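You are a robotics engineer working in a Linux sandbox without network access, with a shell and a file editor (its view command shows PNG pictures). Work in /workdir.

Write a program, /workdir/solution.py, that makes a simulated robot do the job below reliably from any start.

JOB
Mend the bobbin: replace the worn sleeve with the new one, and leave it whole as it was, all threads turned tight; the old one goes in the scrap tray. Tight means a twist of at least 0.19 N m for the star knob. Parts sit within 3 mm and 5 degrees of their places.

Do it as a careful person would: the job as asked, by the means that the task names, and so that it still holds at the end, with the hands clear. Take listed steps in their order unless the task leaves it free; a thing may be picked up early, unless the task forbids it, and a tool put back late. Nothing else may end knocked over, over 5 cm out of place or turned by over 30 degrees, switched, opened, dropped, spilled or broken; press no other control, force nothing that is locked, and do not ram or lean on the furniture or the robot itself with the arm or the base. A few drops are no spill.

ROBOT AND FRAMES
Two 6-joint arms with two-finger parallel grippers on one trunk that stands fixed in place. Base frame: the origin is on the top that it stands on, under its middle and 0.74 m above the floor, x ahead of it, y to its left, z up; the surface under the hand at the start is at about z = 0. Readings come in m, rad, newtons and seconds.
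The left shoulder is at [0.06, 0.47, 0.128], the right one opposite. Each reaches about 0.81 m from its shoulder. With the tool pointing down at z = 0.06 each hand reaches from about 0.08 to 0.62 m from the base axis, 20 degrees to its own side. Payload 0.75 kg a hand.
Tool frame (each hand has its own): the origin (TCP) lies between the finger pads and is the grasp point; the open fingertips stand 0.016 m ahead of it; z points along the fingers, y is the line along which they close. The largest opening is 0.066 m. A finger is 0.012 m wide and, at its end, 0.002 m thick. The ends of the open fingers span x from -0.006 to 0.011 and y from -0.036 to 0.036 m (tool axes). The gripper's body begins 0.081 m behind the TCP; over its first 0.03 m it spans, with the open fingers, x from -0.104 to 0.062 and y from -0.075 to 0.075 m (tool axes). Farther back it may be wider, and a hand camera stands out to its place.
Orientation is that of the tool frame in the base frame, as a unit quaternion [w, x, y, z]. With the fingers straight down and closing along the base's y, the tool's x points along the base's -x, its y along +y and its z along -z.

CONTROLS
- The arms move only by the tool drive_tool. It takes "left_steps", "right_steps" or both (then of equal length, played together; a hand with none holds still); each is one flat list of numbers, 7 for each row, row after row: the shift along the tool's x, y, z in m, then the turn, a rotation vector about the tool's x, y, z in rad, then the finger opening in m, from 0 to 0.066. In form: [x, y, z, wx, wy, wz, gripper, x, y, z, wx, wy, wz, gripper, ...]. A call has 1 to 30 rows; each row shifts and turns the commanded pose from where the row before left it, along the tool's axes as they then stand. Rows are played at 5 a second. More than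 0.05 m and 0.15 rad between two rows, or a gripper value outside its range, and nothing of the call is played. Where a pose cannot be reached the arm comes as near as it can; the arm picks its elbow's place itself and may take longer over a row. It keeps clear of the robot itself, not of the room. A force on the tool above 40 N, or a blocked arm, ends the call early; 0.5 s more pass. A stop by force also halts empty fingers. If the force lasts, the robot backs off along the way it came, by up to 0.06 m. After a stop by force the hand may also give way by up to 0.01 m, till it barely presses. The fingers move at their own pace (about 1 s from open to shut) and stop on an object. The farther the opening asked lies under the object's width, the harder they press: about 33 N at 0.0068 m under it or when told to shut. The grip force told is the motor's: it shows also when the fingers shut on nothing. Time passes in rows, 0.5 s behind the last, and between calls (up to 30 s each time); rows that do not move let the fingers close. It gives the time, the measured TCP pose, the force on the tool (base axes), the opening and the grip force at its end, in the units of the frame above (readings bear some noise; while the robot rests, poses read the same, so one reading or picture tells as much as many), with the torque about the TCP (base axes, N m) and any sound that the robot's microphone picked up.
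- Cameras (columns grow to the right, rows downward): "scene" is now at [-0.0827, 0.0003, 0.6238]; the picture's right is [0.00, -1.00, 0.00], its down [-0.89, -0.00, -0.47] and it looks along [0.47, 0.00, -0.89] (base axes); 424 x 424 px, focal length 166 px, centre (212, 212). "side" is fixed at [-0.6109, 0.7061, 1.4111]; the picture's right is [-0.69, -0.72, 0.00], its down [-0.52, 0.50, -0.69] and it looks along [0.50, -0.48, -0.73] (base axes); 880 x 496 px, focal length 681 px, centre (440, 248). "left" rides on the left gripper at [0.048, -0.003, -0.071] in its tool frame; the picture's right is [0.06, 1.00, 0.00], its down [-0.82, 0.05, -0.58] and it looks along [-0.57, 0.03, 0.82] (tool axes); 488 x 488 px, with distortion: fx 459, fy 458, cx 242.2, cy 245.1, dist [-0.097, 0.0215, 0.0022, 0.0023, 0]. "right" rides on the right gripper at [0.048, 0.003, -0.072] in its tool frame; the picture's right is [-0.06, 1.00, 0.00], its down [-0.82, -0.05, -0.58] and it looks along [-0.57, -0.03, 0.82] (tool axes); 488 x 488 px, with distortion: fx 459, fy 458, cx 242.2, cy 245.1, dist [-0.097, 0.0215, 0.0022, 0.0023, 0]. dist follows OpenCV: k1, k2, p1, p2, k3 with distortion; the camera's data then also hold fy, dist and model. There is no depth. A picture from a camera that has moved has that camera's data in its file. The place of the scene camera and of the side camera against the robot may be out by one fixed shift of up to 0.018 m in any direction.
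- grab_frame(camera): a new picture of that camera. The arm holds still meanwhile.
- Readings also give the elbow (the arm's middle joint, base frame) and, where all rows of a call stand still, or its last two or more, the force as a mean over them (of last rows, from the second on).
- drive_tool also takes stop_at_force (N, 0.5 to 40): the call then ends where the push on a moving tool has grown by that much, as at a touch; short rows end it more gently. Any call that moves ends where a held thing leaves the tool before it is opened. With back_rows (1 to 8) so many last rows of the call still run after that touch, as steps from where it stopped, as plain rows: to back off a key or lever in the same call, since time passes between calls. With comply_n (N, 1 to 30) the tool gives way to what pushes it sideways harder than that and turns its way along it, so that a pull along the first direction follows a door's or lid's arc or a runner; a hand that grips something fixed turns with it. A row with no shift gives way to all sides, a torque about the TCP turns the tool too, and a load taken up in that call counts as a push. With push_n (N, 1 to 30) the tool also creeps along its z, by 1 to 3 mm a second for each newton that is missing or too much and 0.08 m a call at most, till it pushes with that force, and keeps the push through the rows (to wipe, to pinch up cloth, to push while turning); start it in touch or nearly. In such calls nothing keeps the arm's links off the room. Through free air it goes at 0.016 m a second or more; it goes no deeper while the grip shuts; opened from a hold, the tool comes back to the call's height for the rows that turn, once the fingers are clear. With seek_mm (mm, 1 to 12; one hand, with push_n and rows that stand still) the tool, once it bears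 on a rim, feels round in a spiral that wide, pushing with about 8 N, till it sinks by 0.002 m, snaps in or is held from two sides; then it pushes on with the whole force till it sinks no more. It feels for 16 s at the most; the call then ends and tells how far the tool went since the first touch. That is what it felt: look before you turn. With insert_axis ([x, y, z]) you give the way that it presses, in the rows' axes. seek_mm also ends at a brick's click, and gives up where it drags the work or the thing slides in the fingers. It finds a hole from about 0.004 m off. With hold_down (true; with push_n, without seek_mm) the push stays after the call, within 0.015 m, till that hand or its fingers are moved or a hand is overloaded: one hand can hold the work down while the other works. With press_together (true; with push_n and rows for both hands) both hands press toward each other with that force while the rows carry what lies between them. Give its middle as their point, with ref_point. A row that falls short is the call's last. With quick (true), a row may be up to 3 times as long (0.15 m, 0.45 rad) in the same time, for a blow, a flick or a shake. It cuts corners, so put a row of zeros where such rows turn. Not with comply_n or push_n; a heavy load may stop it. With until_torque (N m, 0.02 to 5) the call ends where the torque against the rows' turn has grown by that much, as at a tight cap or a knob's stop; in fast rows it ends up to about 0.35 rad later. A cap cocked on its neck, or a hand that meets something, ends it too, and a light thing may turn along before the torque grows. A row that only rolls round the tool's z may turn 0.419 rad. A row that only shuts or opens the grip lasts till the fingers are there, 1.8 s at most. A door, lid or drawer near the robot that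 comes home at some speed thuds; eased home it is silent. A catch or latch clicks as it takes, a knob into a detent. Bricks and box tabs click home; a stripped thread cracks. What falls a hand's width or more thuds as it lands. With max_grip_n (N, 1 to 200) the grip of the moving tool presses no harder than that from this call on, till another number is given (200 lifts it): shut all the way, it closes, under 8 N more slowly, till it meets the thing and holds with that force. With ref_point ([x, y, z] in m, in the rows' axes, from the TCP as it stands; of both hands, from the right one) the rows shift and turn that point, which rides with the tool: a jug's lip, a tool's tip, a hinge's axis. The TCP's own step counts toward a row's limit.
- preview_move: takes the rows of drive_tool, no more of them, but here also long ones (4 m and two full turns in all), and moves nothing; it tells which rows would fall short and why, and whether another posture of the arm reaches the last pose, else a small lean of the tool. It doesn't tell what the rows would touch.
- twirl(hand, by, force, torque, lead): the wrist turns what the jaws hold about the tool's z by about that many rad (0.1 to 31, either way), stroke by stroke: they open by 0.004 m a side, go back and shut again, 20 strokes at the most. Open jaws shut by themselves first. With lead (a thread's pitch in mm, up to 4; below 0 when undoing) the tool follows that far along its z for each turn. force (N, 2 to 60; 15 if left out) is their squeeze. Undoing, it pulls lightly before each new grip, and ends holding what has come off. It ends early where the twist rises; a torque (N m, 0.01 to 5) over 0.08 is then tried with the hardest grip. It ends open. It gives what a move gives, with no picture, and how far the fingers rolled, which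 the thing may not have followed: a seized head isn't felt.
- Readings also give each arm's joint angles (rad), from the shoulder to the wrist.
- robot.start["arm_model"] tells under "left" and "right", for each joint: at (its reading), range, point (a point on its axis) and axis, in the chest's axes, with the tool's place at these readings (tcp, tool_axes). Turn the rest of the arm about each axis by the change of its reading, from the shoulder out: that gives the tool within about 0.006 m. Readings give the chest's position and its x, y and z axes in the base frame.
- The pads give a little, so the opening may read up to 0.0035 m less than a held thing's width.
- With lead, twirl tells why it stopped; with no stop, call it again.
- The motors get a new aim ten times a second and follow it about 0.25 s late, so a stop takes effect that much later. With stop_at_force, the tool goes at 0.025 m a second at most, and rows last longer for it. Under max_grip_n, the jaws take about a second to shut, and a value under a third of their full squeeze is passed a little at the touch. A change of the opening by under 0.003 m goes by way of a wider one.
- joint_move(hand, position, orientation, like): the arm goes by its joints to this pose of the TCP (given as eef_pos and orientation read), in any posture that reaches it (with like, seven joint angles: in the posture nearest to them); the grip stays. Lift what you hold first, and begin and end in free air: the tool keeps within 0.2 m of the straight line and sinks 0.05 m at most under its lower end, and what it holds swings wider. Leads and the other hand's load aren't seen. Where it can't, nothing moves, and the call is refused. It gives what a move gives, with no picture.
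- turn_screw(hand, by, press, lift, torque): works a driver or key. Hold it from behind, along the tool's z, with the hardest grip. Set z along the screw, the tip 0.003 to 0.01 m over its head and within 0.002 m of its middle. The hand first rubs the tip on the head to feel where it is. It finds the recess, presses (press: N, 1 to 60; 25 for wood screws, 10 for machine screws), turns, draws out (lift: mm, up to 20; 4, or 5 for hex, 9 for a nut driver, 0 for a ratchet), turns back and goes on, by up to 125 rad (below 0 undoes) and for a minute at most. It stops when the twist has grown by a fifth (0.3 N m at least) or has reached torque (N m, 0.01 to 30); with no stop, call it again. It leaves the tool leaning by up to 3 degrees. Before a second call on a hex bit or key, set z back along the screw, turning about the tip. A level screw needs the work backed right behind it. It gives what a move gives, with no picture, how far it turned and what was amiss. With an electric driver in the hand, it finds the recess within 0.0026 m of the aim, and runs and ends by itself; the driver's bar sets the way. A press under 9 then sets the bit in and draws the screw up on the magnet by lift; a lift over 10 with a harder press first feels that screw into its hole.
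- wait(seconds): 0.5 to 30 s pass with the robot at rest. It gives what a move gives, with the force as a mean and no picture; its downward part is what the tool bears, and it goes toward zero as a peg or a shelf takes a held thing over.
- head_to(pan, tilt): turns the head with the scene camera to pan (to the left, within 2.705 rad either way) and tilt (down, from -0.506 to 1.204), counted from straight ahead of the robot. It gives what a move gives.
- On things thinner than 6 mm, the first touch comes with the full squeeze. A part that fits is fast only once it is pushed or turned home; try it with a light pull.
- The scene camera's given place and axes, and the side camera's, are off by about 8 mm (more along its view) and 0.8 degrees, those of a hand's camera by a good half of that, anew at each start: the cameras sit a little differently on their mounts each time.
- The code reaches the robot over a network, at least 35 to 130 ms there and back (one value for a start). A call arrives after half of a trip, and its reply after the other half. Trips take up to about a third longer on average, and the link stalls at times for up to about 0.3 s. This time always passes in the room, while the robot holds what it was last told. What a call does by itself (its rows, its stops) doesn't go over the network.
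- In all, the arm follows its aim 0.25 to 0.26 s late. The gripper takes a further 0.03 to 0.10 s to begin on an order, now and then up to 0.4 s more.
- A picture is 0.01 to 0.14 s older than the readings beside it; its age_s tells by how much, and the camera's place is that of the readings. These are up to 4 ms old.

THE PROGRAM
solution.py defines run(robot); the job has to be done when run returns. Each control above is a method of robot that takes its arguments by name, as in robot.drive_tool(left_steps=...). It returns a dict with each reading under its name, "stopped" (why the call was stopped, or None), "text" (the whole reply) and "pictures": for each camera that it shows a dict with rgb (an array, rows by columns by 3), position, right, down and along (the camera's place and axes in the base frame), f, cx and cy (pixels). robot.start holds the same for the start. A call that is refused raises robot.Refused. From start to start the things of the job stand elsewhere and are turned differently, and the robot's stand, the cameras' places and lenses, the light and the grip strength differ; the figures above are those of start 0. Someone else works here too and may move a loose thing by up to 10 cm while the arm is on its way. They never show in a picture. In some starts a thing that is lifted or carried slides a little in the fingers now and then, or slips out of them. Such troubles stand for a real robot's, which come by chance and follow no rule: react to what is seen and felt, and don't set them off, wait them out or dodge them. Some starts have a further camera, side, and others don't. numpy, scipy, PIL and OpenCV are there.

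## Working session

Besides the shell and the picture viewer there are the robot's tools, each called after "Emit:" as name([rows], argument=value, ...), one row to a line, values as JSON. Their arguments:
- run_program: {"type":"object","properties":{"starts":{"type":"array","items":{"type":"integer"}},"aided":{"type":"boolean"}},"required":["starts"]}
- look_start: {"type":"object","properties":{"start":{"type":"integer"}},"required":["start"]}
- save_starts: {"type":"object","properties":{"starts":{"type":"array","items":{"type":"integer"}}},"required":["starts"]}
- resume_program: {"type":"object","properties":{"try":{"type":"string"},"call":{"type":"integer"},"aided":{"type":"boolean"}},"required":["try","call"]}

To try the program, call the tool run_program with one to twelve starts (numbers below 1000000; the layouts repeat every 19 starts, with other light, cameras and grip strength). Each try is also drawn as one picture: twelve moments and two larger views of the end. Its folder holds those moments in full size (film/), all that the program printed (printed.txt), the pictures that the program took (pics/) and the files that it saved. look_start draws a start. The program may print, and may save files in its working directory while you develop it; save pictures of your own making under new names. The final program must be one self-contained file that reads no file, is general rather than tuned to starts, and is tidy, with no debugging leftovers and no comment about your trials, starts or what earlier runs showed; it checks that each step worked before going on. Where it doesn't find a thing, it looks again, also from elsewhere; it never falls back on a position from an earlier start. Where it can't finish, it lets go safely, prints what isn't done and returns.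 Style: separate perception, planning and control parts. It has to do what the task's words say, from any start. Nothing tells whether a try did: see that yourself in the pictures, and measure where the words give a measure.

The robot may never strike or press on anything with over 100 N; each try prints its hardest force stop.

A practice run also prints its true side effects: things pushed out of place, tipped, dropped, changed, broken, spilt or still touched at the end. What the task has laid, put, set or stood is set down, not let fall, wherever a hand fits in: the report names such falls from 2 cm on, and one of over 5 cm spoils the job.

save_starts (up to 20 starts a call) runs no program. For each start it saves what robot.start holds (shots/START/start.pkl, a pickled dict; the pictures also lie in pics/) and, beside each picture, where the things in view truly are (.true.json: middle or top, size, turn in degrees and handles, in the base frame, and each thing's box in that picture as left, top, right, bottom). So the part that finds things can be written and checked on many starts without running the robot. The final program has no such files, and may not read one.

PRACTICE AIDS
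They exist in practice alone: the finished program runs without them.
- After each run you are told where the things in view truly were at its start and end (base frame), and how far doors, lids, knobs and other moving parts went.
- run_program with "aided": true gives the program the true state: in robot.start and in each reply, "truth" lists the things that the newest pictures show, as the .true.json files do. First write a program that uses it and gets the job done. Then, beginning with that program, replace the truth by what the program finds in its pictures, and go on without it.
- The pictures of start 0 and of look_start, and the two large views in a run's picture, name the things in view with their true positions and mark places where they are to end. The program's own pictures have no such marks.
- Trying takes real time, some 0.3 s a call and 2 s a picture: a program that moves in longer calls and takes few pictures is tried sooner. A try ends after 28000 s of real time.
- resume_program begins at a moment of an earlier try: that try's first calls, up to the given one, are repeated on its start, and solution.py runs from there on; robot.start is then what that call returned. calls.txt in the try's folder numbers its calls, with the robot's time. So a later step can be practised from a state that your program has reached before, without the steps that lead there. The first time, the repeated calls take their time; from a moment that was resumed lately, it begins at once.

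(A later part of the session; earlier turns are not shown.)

View /workdir/runs/068_start144/film.png

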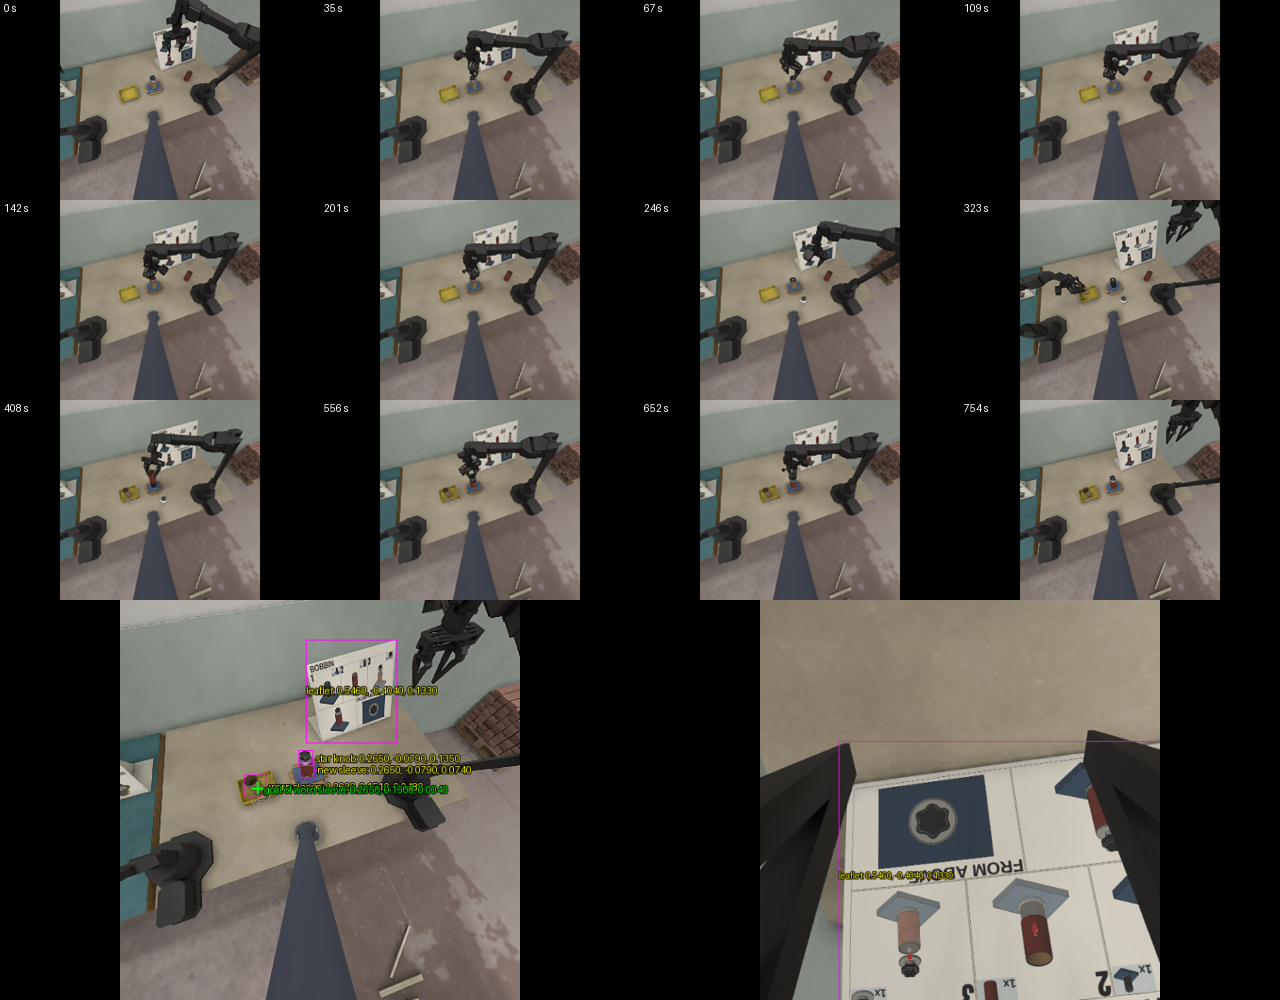

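View /workdir/runs/068_start143/film.png

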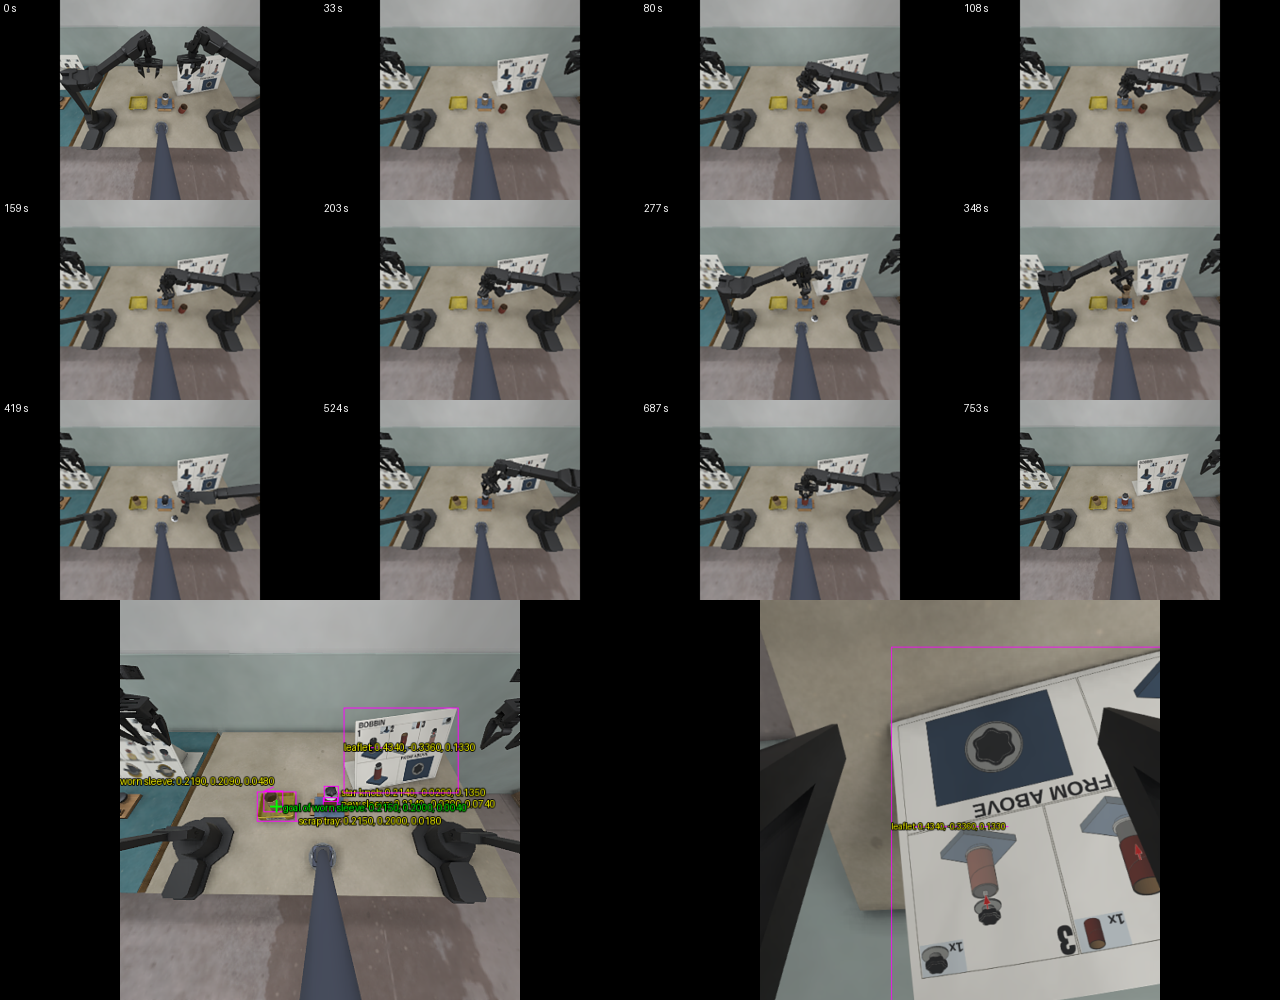

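Emit:
run_program(starts=[148,149,150,151,152,153,154,155,156,157,158,159])

```text
start 148: the program ran to its end; ended at 714 s after 337 calls; force stops 0; side effects: none; picture: runs/069_start148/film.png
truly, at the start (base frame, m): new sleeve middle [0.368, -0.192, 0.044], turned 102.0 degrees; star knob middle [0.215, -0.03, 0.135], turned -90.0 degrees; worn sleeve middle [0.215, -0.03, 0.074], turned -90.0 degrees; drum scrap top [0.215, 0.2, 0.004], turned -87.0 degrees; bobbin stand middle [0.215, -0.03, 0.067], turned -90.0 degrees; scrap tray middle [0.215, 0.2, 0.018], turned -87.0 degrees; leaflet middle [0.555, -0.394, 0.133], turned -89.0 degrees
truly, at the end (base frame, m): new sleeve middle [0.215, -0.03, 0.074], turned -178.0 degrees; star knob middle [0.215, -0.03, 0.135], turned 38.0 degrees; worn sleeve middle [0.224, 0.2, 0.048], turned -128.0 degrees; drum scrap top [0.215, 0.2, 0.004], turned -87.0 degrees; leaflet middle [0.555, -0.394, 0.133], turned -89.0 degrees; scrap tray middle [0.215, 0.2, 0.018], turned -87.0 degrees
The bobbin is mended.

start 149: the program ran to its end; ended at 761 s after 380 calls; force stops 0; side effects: none; picture: runs/069_start149/film.png
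truly, at the start (base frame, m): new sleeve middle [0.209, -0.24, 0.044], turned -27.0 degrees; star knob middle [0.215, -0.03, 0.135], turned -90.0 degrees; worn sleeve middle [0.215, -0.03, 0.074], turned -90.0 degrees; drum scrap top [0.215, 0.2, 0.004], turned -87.0 degrees; bobbin stand middle [0.215, -0.03, 0.067], turned -90.0 degrees; scrap tray middle [0.215, 0.2, 0.018], turned -87.0 degrees; leaflet middle [0.519, -0.373, 0.133], turned -75.0 degrees
truly, at the end (base frame, m): new sleeve middle [0.215, -0.029, 0.074], turned -5.0 degrees; star knob middle [0.215, -0.03, 0.135], turned 111.0 degrees; worn sleeve middle [0.222, 0.204, 0.048], turned -120.0 degrees; drum scrap top [0.215, 0.2, 0.004], turned -87.0 degrees; leaflet middle [0.519, -0.373, 0.133], turned -75.0 degrees; scrap tray middle [0.215, 0.2, 0.018], turned -87.0 degrees
Could not fit the new sleeve this time: the new sleeve is not where it was
The bobbin is mended.

start 150: the program ran to its end; ended at 750 s after 348 calls; force stops 0; side effects: none; picture: runs/069_start150/film.png
truly, at the start (base frame, m): new sleeve middle [0.138, -0.171, 0.044], turned -14.0 degrees; star knob middle [0.215, -0.03, 0.135], turned -90.0 degrees; worn sleeve middle [0.215, -0.03, 0.074], turned -90.0 degrees; drum scrap top [0.215, 0.2, 0.004], turned -87.0 degrees; leaflet middle [0.411, -0.323, 0.133], turned -87.0 degrees; bobbin stand middle [0.215, -0.03, 0.067], turned -90.0 degrees; scrap tray middle [0.215, 0.2, 0.018], turned -87.0 degrees
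truly, at the end (base frame, m): new sleeve middle [0.215, -0.029, 0.074], turned -74.0 degrees; star knob middle [0.215, -0.029, 0.135], turned 99.0 degrees; worn sleeve middle [0.225, 0.205, 0.048], turned -120.0 degrees; drum scrap top [0.215, 0.2, 0.004], turned -87.0 degrees; leaflet middle [0.411, -0.323, 0.133], turned -87.0 degrees; scrap tray middle [0.215, 0.2, 0.018], turned -87.0 degrees
The bobbin is mended.

start 151: the program ran to its end; ended at 675 s after 338 calls; force stops 0; side effects: none; picture: runs/069_start151/film.png
truly, at the start (base frame, m): new sleeve middle [0.11, -0.229, 0.044], turned -115.0 degrees; star knob middle [0.265, -0.08, 0.135], turned -90.0 degrees; worn sleeve middle [0.265, -0.08, 0.074], turned -90.0 degrees; drum scrap top [0.265, 0.15, 0.004], turned -87.0 degrees; bobbin stand middle [0.265, -0.08, 0.067], turned -90.0 degrees; leaflet middle [0.474, -0.44, 0.133], turned -74.0 degrees; scrap tray middle [0.265, 0.15, 0.018], turned -87.0 degrees
truly, at the end (base frame, m): new sleeve middle [0.266, -0.079, 0.074], turned -47.0 degrees; star knob middle [0.266, -0.079, 0.135], turned 149.0 degrees; worn sleeve middle [0.267, 0.154, 0.048], turned -65.0 degrees; drum scrap top [0.265, 0.15, 0.004], turned -87.0 degrees; leaflet middle [0.474, -0.44, 0.133], turned -74.0 degrees
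The bobbin is mended.

start 152: the program ran to its end; ended at 736 s after 351 calls; force stops 0; side effects: none; picture: runs/069_start152/film.png
truly, at the start (base frame, m): new sleeve middle [0.248, -0.271, 0.044], turned -35.0 degrees; star knob middle [0.215, -0.03, 0.135], turned -90.0 degrees; worn sleeve middle [0.215, -0.03, 0.074], turned -90.0 degrees; drum scrap top [0.215, 0.2, 0.004], turned -87.0 degrees; bobbin stand middle [0.215, -0.03, 0.067], turned -90.0 degrees; scrap tray middle [0.215, 0.2, 0.018], turned -87.0 degrees; leaflet middle [0.548, -0.406, 0.133], turned -87.0 degrees
truly, at the end (base frame, m): new sleeve middle [0.215, -0.031, 0.074], turned -102.0 degrees; star knob middle [0.215, -0.031, 0.135], turned 28.0 degrees; worn sleeve middle [0.219, 0.206, 0.048], turned -120.0 degrees; drum scrap top [0.215, 0.2, 0.004], turned -87.0 degrees; leaflet middle [0.548, -0.406, 0.133], turned -87.0 degrees; scrap tray middle [0.215, 0.2, 0.018], turned -87.0 degrees
The bobbin is mended.

start 153: the program ran to its end; ended at 749 s after 363 calls; force stops 0; side effects: none; picture: runs/069_start153/film.png
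truly, at the start (base frame, m): new sleeve middle [0.103, -0.019, 0.044], turned -13.0 degrees; star knob middle [0.265, 0.02, 0.135], turned -90.0 degrees; worn sleeve middle [0.265, 0.02, 0.074], turned -90.0 degrees; drum scrap top [0.265, 0.25, 0.004], turned -87.0 degrees; bobbin stand middle [0.265, 0.02, 0.067], turned -90.0 degrees; scrap tray middle [0.265, 0.25, 0.018], turned -87.0 degrees; leaflet middle [0.371, -0.333, 0.133], turned -90.0 degrees
truly, at the end (base frame, m): new sleeve middle [0.265, 0.02, 0.074], turned -55.0 degrees; star knob middle [0.265, 0.019, 0.135], turned 47.0 degrees; worn sleeve middle [0.267, 0.257, 0.048], turned -58.0 degrees; drum scrap top [0.265, 0.25, 0.004], turned -87.0 degrees; leaflet middle [0.371, -0.333, 0.133], turned -90.0 degrees; scrap tray middle [0.265, 0.25, 0.018], turned -87.0 degrees
The bobbin is mended.

start 154: the program ran to its end; ended at 777 s after 359 calls; force stops 0; side effects: none; picture: runs/069_start154/film.png
truly, at the start (base frame, m): new sleeve middle [0.162, -0.132, 0.044], turned -165.0 degrees; star knob middle [0.265, -0.03, 0.135], turned -90.0 degrees; worn sleeve middle [0.265, -0.03, 0.074], turned -90.0 degrees; drum scrap top [0.265, 0.2, 0.004], turned -87.0 degrees; bobbin stand middle [0.265, -0.03, 0.067], turned -90.0 degrees; scrap tray middle [0.265, 0.2, 0.018], turned -87.0 degrees; leaflet middle [0.414, -0.406, 0.133], turned -81.0 degrees
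truly, at the end (base frame, m): new sleeve middle [0.266, -0.03, 0.074], turned 153.0 degrees; star knob middle [0.265, -0.031, 0.135], turned 48.0 degrees; worn sleeve middle [0.263, 0.204, 0.048], turned -129.0 degrees; drum scrap top [0.265, 0.2, 0.004], turned -87.0 degrees; leaflet middle [0.414, -0.406, 0.133], turned -81.0 degrees; scrap tray middle [0.265, 0.2, 0.018], turned -87.0 degrees
The bobbin is mended.

start 155: the program ran to its end; ended at 655 s after 317 calls; force stops 0; side effects: none; picture: runs/069_start155/film.png
truly, at the start (base frame, m): new sleeve middle [0.2, -0.256, 0.044], turned 153.0 degrees; star knob middle [0.165, -0.08, 0.135], turned -90.0 degrees; worn sleeve middle [0.165, -0.08, 0.074], turned -90.0 degrees; drum scrap top [0.165, 0.15, 0.004], turned -87.0 degrees; leaflet middle [0.431, -0.399, 0.133], turned -88.0 degrees; leaflet middle [0.409, 0.83, 0.133], turned -90.0 degrees
truly, at the end (base frame, m): new sleeve middle [0.165, -0.079, 0.074], turned 163.0 degrees; star knob middle [0.165, -0.08, 0.135], turned 29.0 degrees; worn sleeve middle [0.171, 0.154, 0.048], turned -137.0 degrees; drum scrap top [0.165, 0.15, 0.004], turned -87.0 degrees; leaflet middle [0.431, -0.399, 0.133], turned -88.0 degrees
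The bobbin is mended.

start 156: the program ran to its end; ended at 699 s after 345 calls; force stops 0; side effects: none; picture: runs/069_start156/film.png
truly, at the start (base frame, m): new sleeve middle [0.11, -0.242, 0.044], turned 4.0 degrees; star knob middle [0.165, -0.08, 0.135], turned -90.0 degrees; worn sleeve middle [0.165, -0.08, 0.074], turned -90.0 degrees; drum scrap top [0.165, 0.15, 0.004], turned -87.0 degrees; leaflet middle [0.462, -0.403, 0.133], turned -90.0 degrees; bobbin stand middle [0.165, -0.08, 0.067], turned -90.0 degrees; leaflet middle [0.409, 0.83, 0.133], turned -90.0 degrees
truly, at the end (base frame, m): new sleeve middle [0.165, -0.08, 0.074], turned -46.0 degrees; star knob middle [0.165, -0.08, 0.135], turned -157.0 degrees; worn sleeve middle [0.168, 0.155, 0.048], turned -140.0 degrees; drum scrap top [0.165, 0.15, 0.004], turned -87.0 degrees; leaflet middle [0.462, -0.403, 0.133], turned -90.0 degrees
The bobbin is mended.

start 157: the program ran to its end; ended at 688 s after 337 calls; force stops 0; side effects: none; picture: runs/069_start157/film.png
truly, at the start (base frame, m): new sleeve middle [0.14, -0.119, 0.044], turned -136.0 degrees; star knob middle [0.215, 0.07, 0.135], turned -90.0 degrees; worn sleeve middle [0.215, 0.07, 0.074], turned -90.0 degrees; drum scrap top [0.215, 0.3, 0.004], turned -87.0 degrees; scrap tray middle [0.215, 0.3, 0.018], turned -87.0 degrees; leaflet middle [0.35, -0.312, 0.133], turned -85.0 degrees; bobbin stand middle [0.215, 0.07, 0.067], turned -90.0 degrees
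truly, at the end (base frame, m): new sleeve middle [0.216, 0.069, 0.074], turned -116.0 degrees; star knob middle [0.215, 0.069, 0.135], turned 119.0 degrees; worn sleeve middle [0.218, 0.307, 0.048], turned -90.0 degrees; drum scrap top [0.215, 0.3, 0.004], turned -87.0 degrees; leaflet middle [0.35, -0.312, 0.133], turned -85.0 degrees; scrap tray middle [0.215, 0.3, 0.018], turned -87.0 degrees
The bobbin is mended.

start 158: the program ran to its end; ended at 696 s after 342 calls; force stops 0; side effects: none; picture: runs/069_start158/film.png
truly, at the start (base frame, m): new sleeve middle [0.218, -0.195, 0.044], turned 130.0 degrees; star knob middle [0.215, -0.03, 0.135], turned -90.0 degrees; worn sleeve middle [0.215, -0.03, 0.074], turned -90.0 degrees; drum scrap top [0.215, 0.2, 0.004], turned -87.0 degrees; bobbin stand middle [0.215, -0.03, 0.067], turned -90.0 degrees; scrap tray middle [0.215, 0.2, 0.018], turned -87.0 degrees; leaflet middle [0.421, -0.427, 0.133], turned -84.0 degrees
truly, at the end (base frame, m): new sleeve middle [0.214, -0.031, 0.074], turned 70.0 degrees; star knob middle [0.214, -0.031, 0.135], turned 4.0 degrees; worn sleeve middle [0.221, 0.199, 0.048], turned -129.0 degrees; drum scrap top [0.215, 0.2, 0.004], turned -87.0 degrees; leaflet middle [0.421, -0.427, 0.133], turned -84.0 degrees; scrap tray middle [0.215, 0.2, 0.018], turned -87.0 degrees
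The bobbin is mended.

start 159: the program ran to its end; ended at 775 s after 379 calls; force stops 0; side effects: none; picture: runs/069_start159/film.png
truly, at the start (base frame, m): new sleeve middle [0.109, -0.294, 0.044], turned -17.0 degrees; star knob middle [0.165, -0.08, 0.135], turned -90.0 degrees; worn sleeve middle [0.165, -0.08, 0.074], turned -90.0 degrees; drum scrap top [0.165, 0.15, 0.004], turned -87.0 degrees; leaflet middle [0.482, -0.392, 0.133], turned -84.0 degrees; leaflet middle [0.409, 0.83, 0.133], turned -90.0 degrees
truly, at the end (base frame, m): new sleeve middle [0.165, -0.079, 0.074], turned -121.0 degrees; star knob middle [0.165, -0.08, 0.135], turned -127.0 degrees; worn sleeve middle [0.164, 0.155, 0.048], turned -148.0 degrees; drum scrap top [0.165, 0.15, 0.004], turned -87.0 degrees; leaflet middle [0.482, -0.392, 0.133], turned -84.0 degrees
Could not put the star knob back this time: the star knob is not where it was
Could not put the star knob back this time: the right hand was stopped: stopped in row 10 (right hand): the held thing left the tool; the commanded pose is now the measured one
The bobbin is mended.
```

View /workdir/runs/069_start159/film.png

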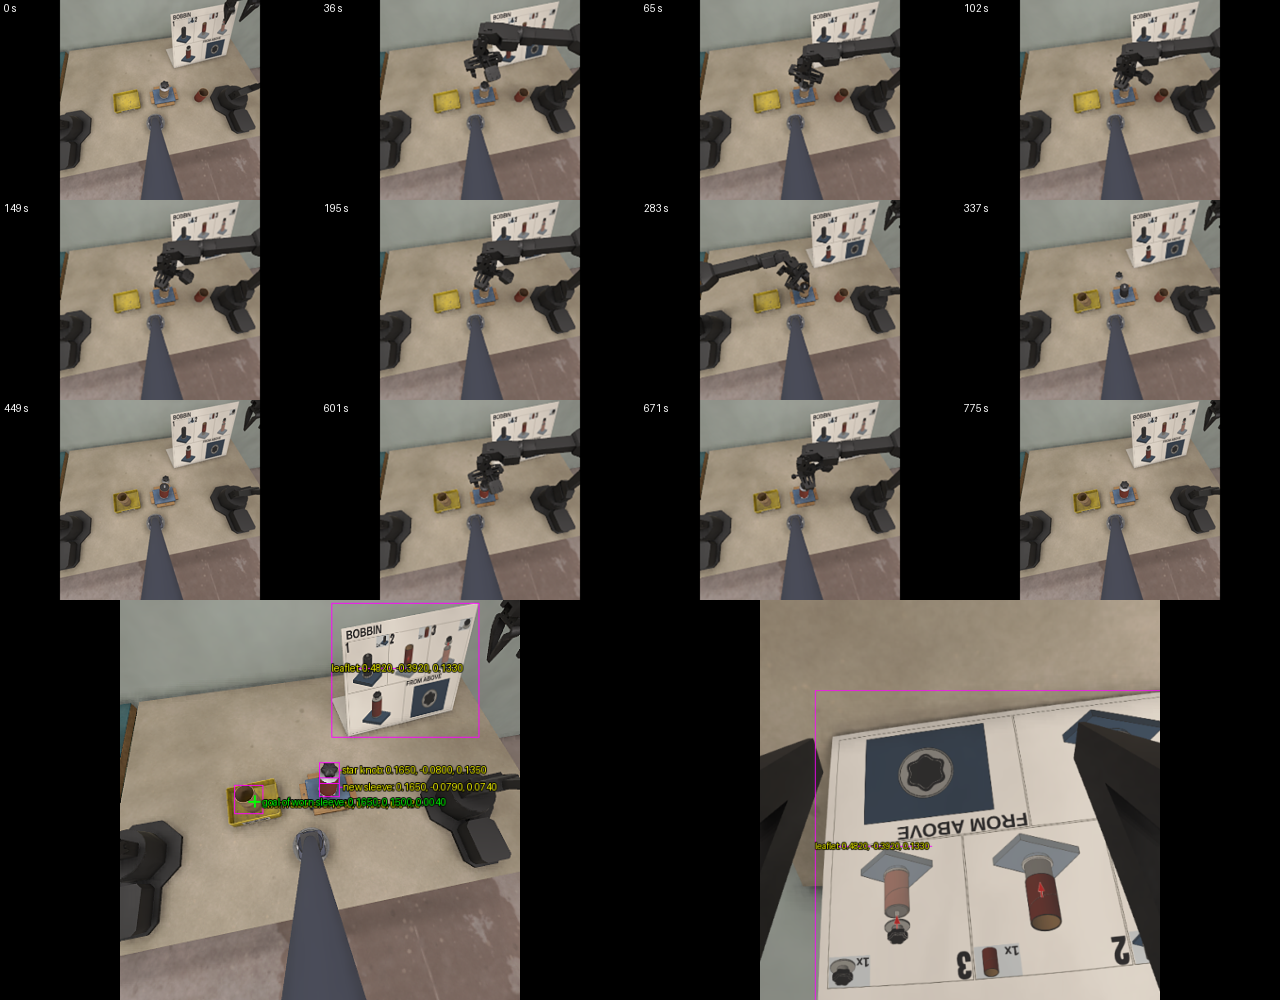

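```bash
cd /workdir && cmp solution.py runs/069_start159/solution.py && cmp solution.py runs/068_start136/solution.py && cmp solution.py dev/core.py && echo "solution.py is the tested file"; grep -n -E "^\s*(import|from) " solution.py; echo '-- file/aid use:'; grep -n -i -E "\bopen\(|pickle|imread|imwrite|np\.(load|save)|truth|/workdir|runs/|TODO|debug|sleep" solution.py; echo '-- prints:'; grep -n "print(" solution.py; echo '-- comments:'; grep -n -E "^\s*#" solution.py | grep -v "=====" | cut -c1-150
```

```text
solution.py is the tested file
7:from collections import Counter
8:from contextlib import suppress
9:from functools import partial
10:from itertools import product
11:from types import SimpleNamespace
13:import cv2
14:import numpy as np
15:from scipy.spatial.transform import Rotation
-- file/aid use:
-- prints:
2014:                print(f'Could not {title} this time: {failure}')
2036:    print(job.report())
-- comments:
21:# Sizes in metres. Each thing's frame lies in the middle of its underside, z up.
34:# Rounded boxes (half x, half y, corner radius, height) that cover each thing. The tray is hollow.
49:# Geometry
181:# Perception: pictures, outlines and the fit between them
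184:# The kinds of edge, named after the colour inside, and how red, green and blue change outwards.
191:# One finger in the tool frame: the corners of its tip and the edges that run back from them.
544:# Perception: what is believed about the arms and the things
711:# Perception: finding things on the table
714:# How a small part may lean, and give or take how much, in degrees: on level ground or propped up on something.
873:# Planning: postures and ways that keep clear
878:# Balls (x, y, z, radius) that cover the hand, in the tool frame.
886:# The balls are larger than the hand. Where a thing rests against another, they may overlap that by so much.
889:# How high on a thing the hand grips, and its tilts from the thing's axis, the best first.
890:# The first tilt for a sleeve lets the hand's camera look straight down the bore.
894:# For a fallen thing: the grip's height and tilt, and the lean at which it is let go. From a small lean
895:# it settles upright. Otherwise it is laid on its side with a heading that suits the next grip.
901:# The heights over a spot between which a thing is set down.
1189:# Control: the soft arms, the fingers and the cameras
1366:# Skills: looking for things and handling them
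1561:    # A sleeve that is squeezed goes oval and binds on the drum.
1796:    # The motor's torque at which the knob is tight. It includes the wrist's own friction.
1876:# The job
```

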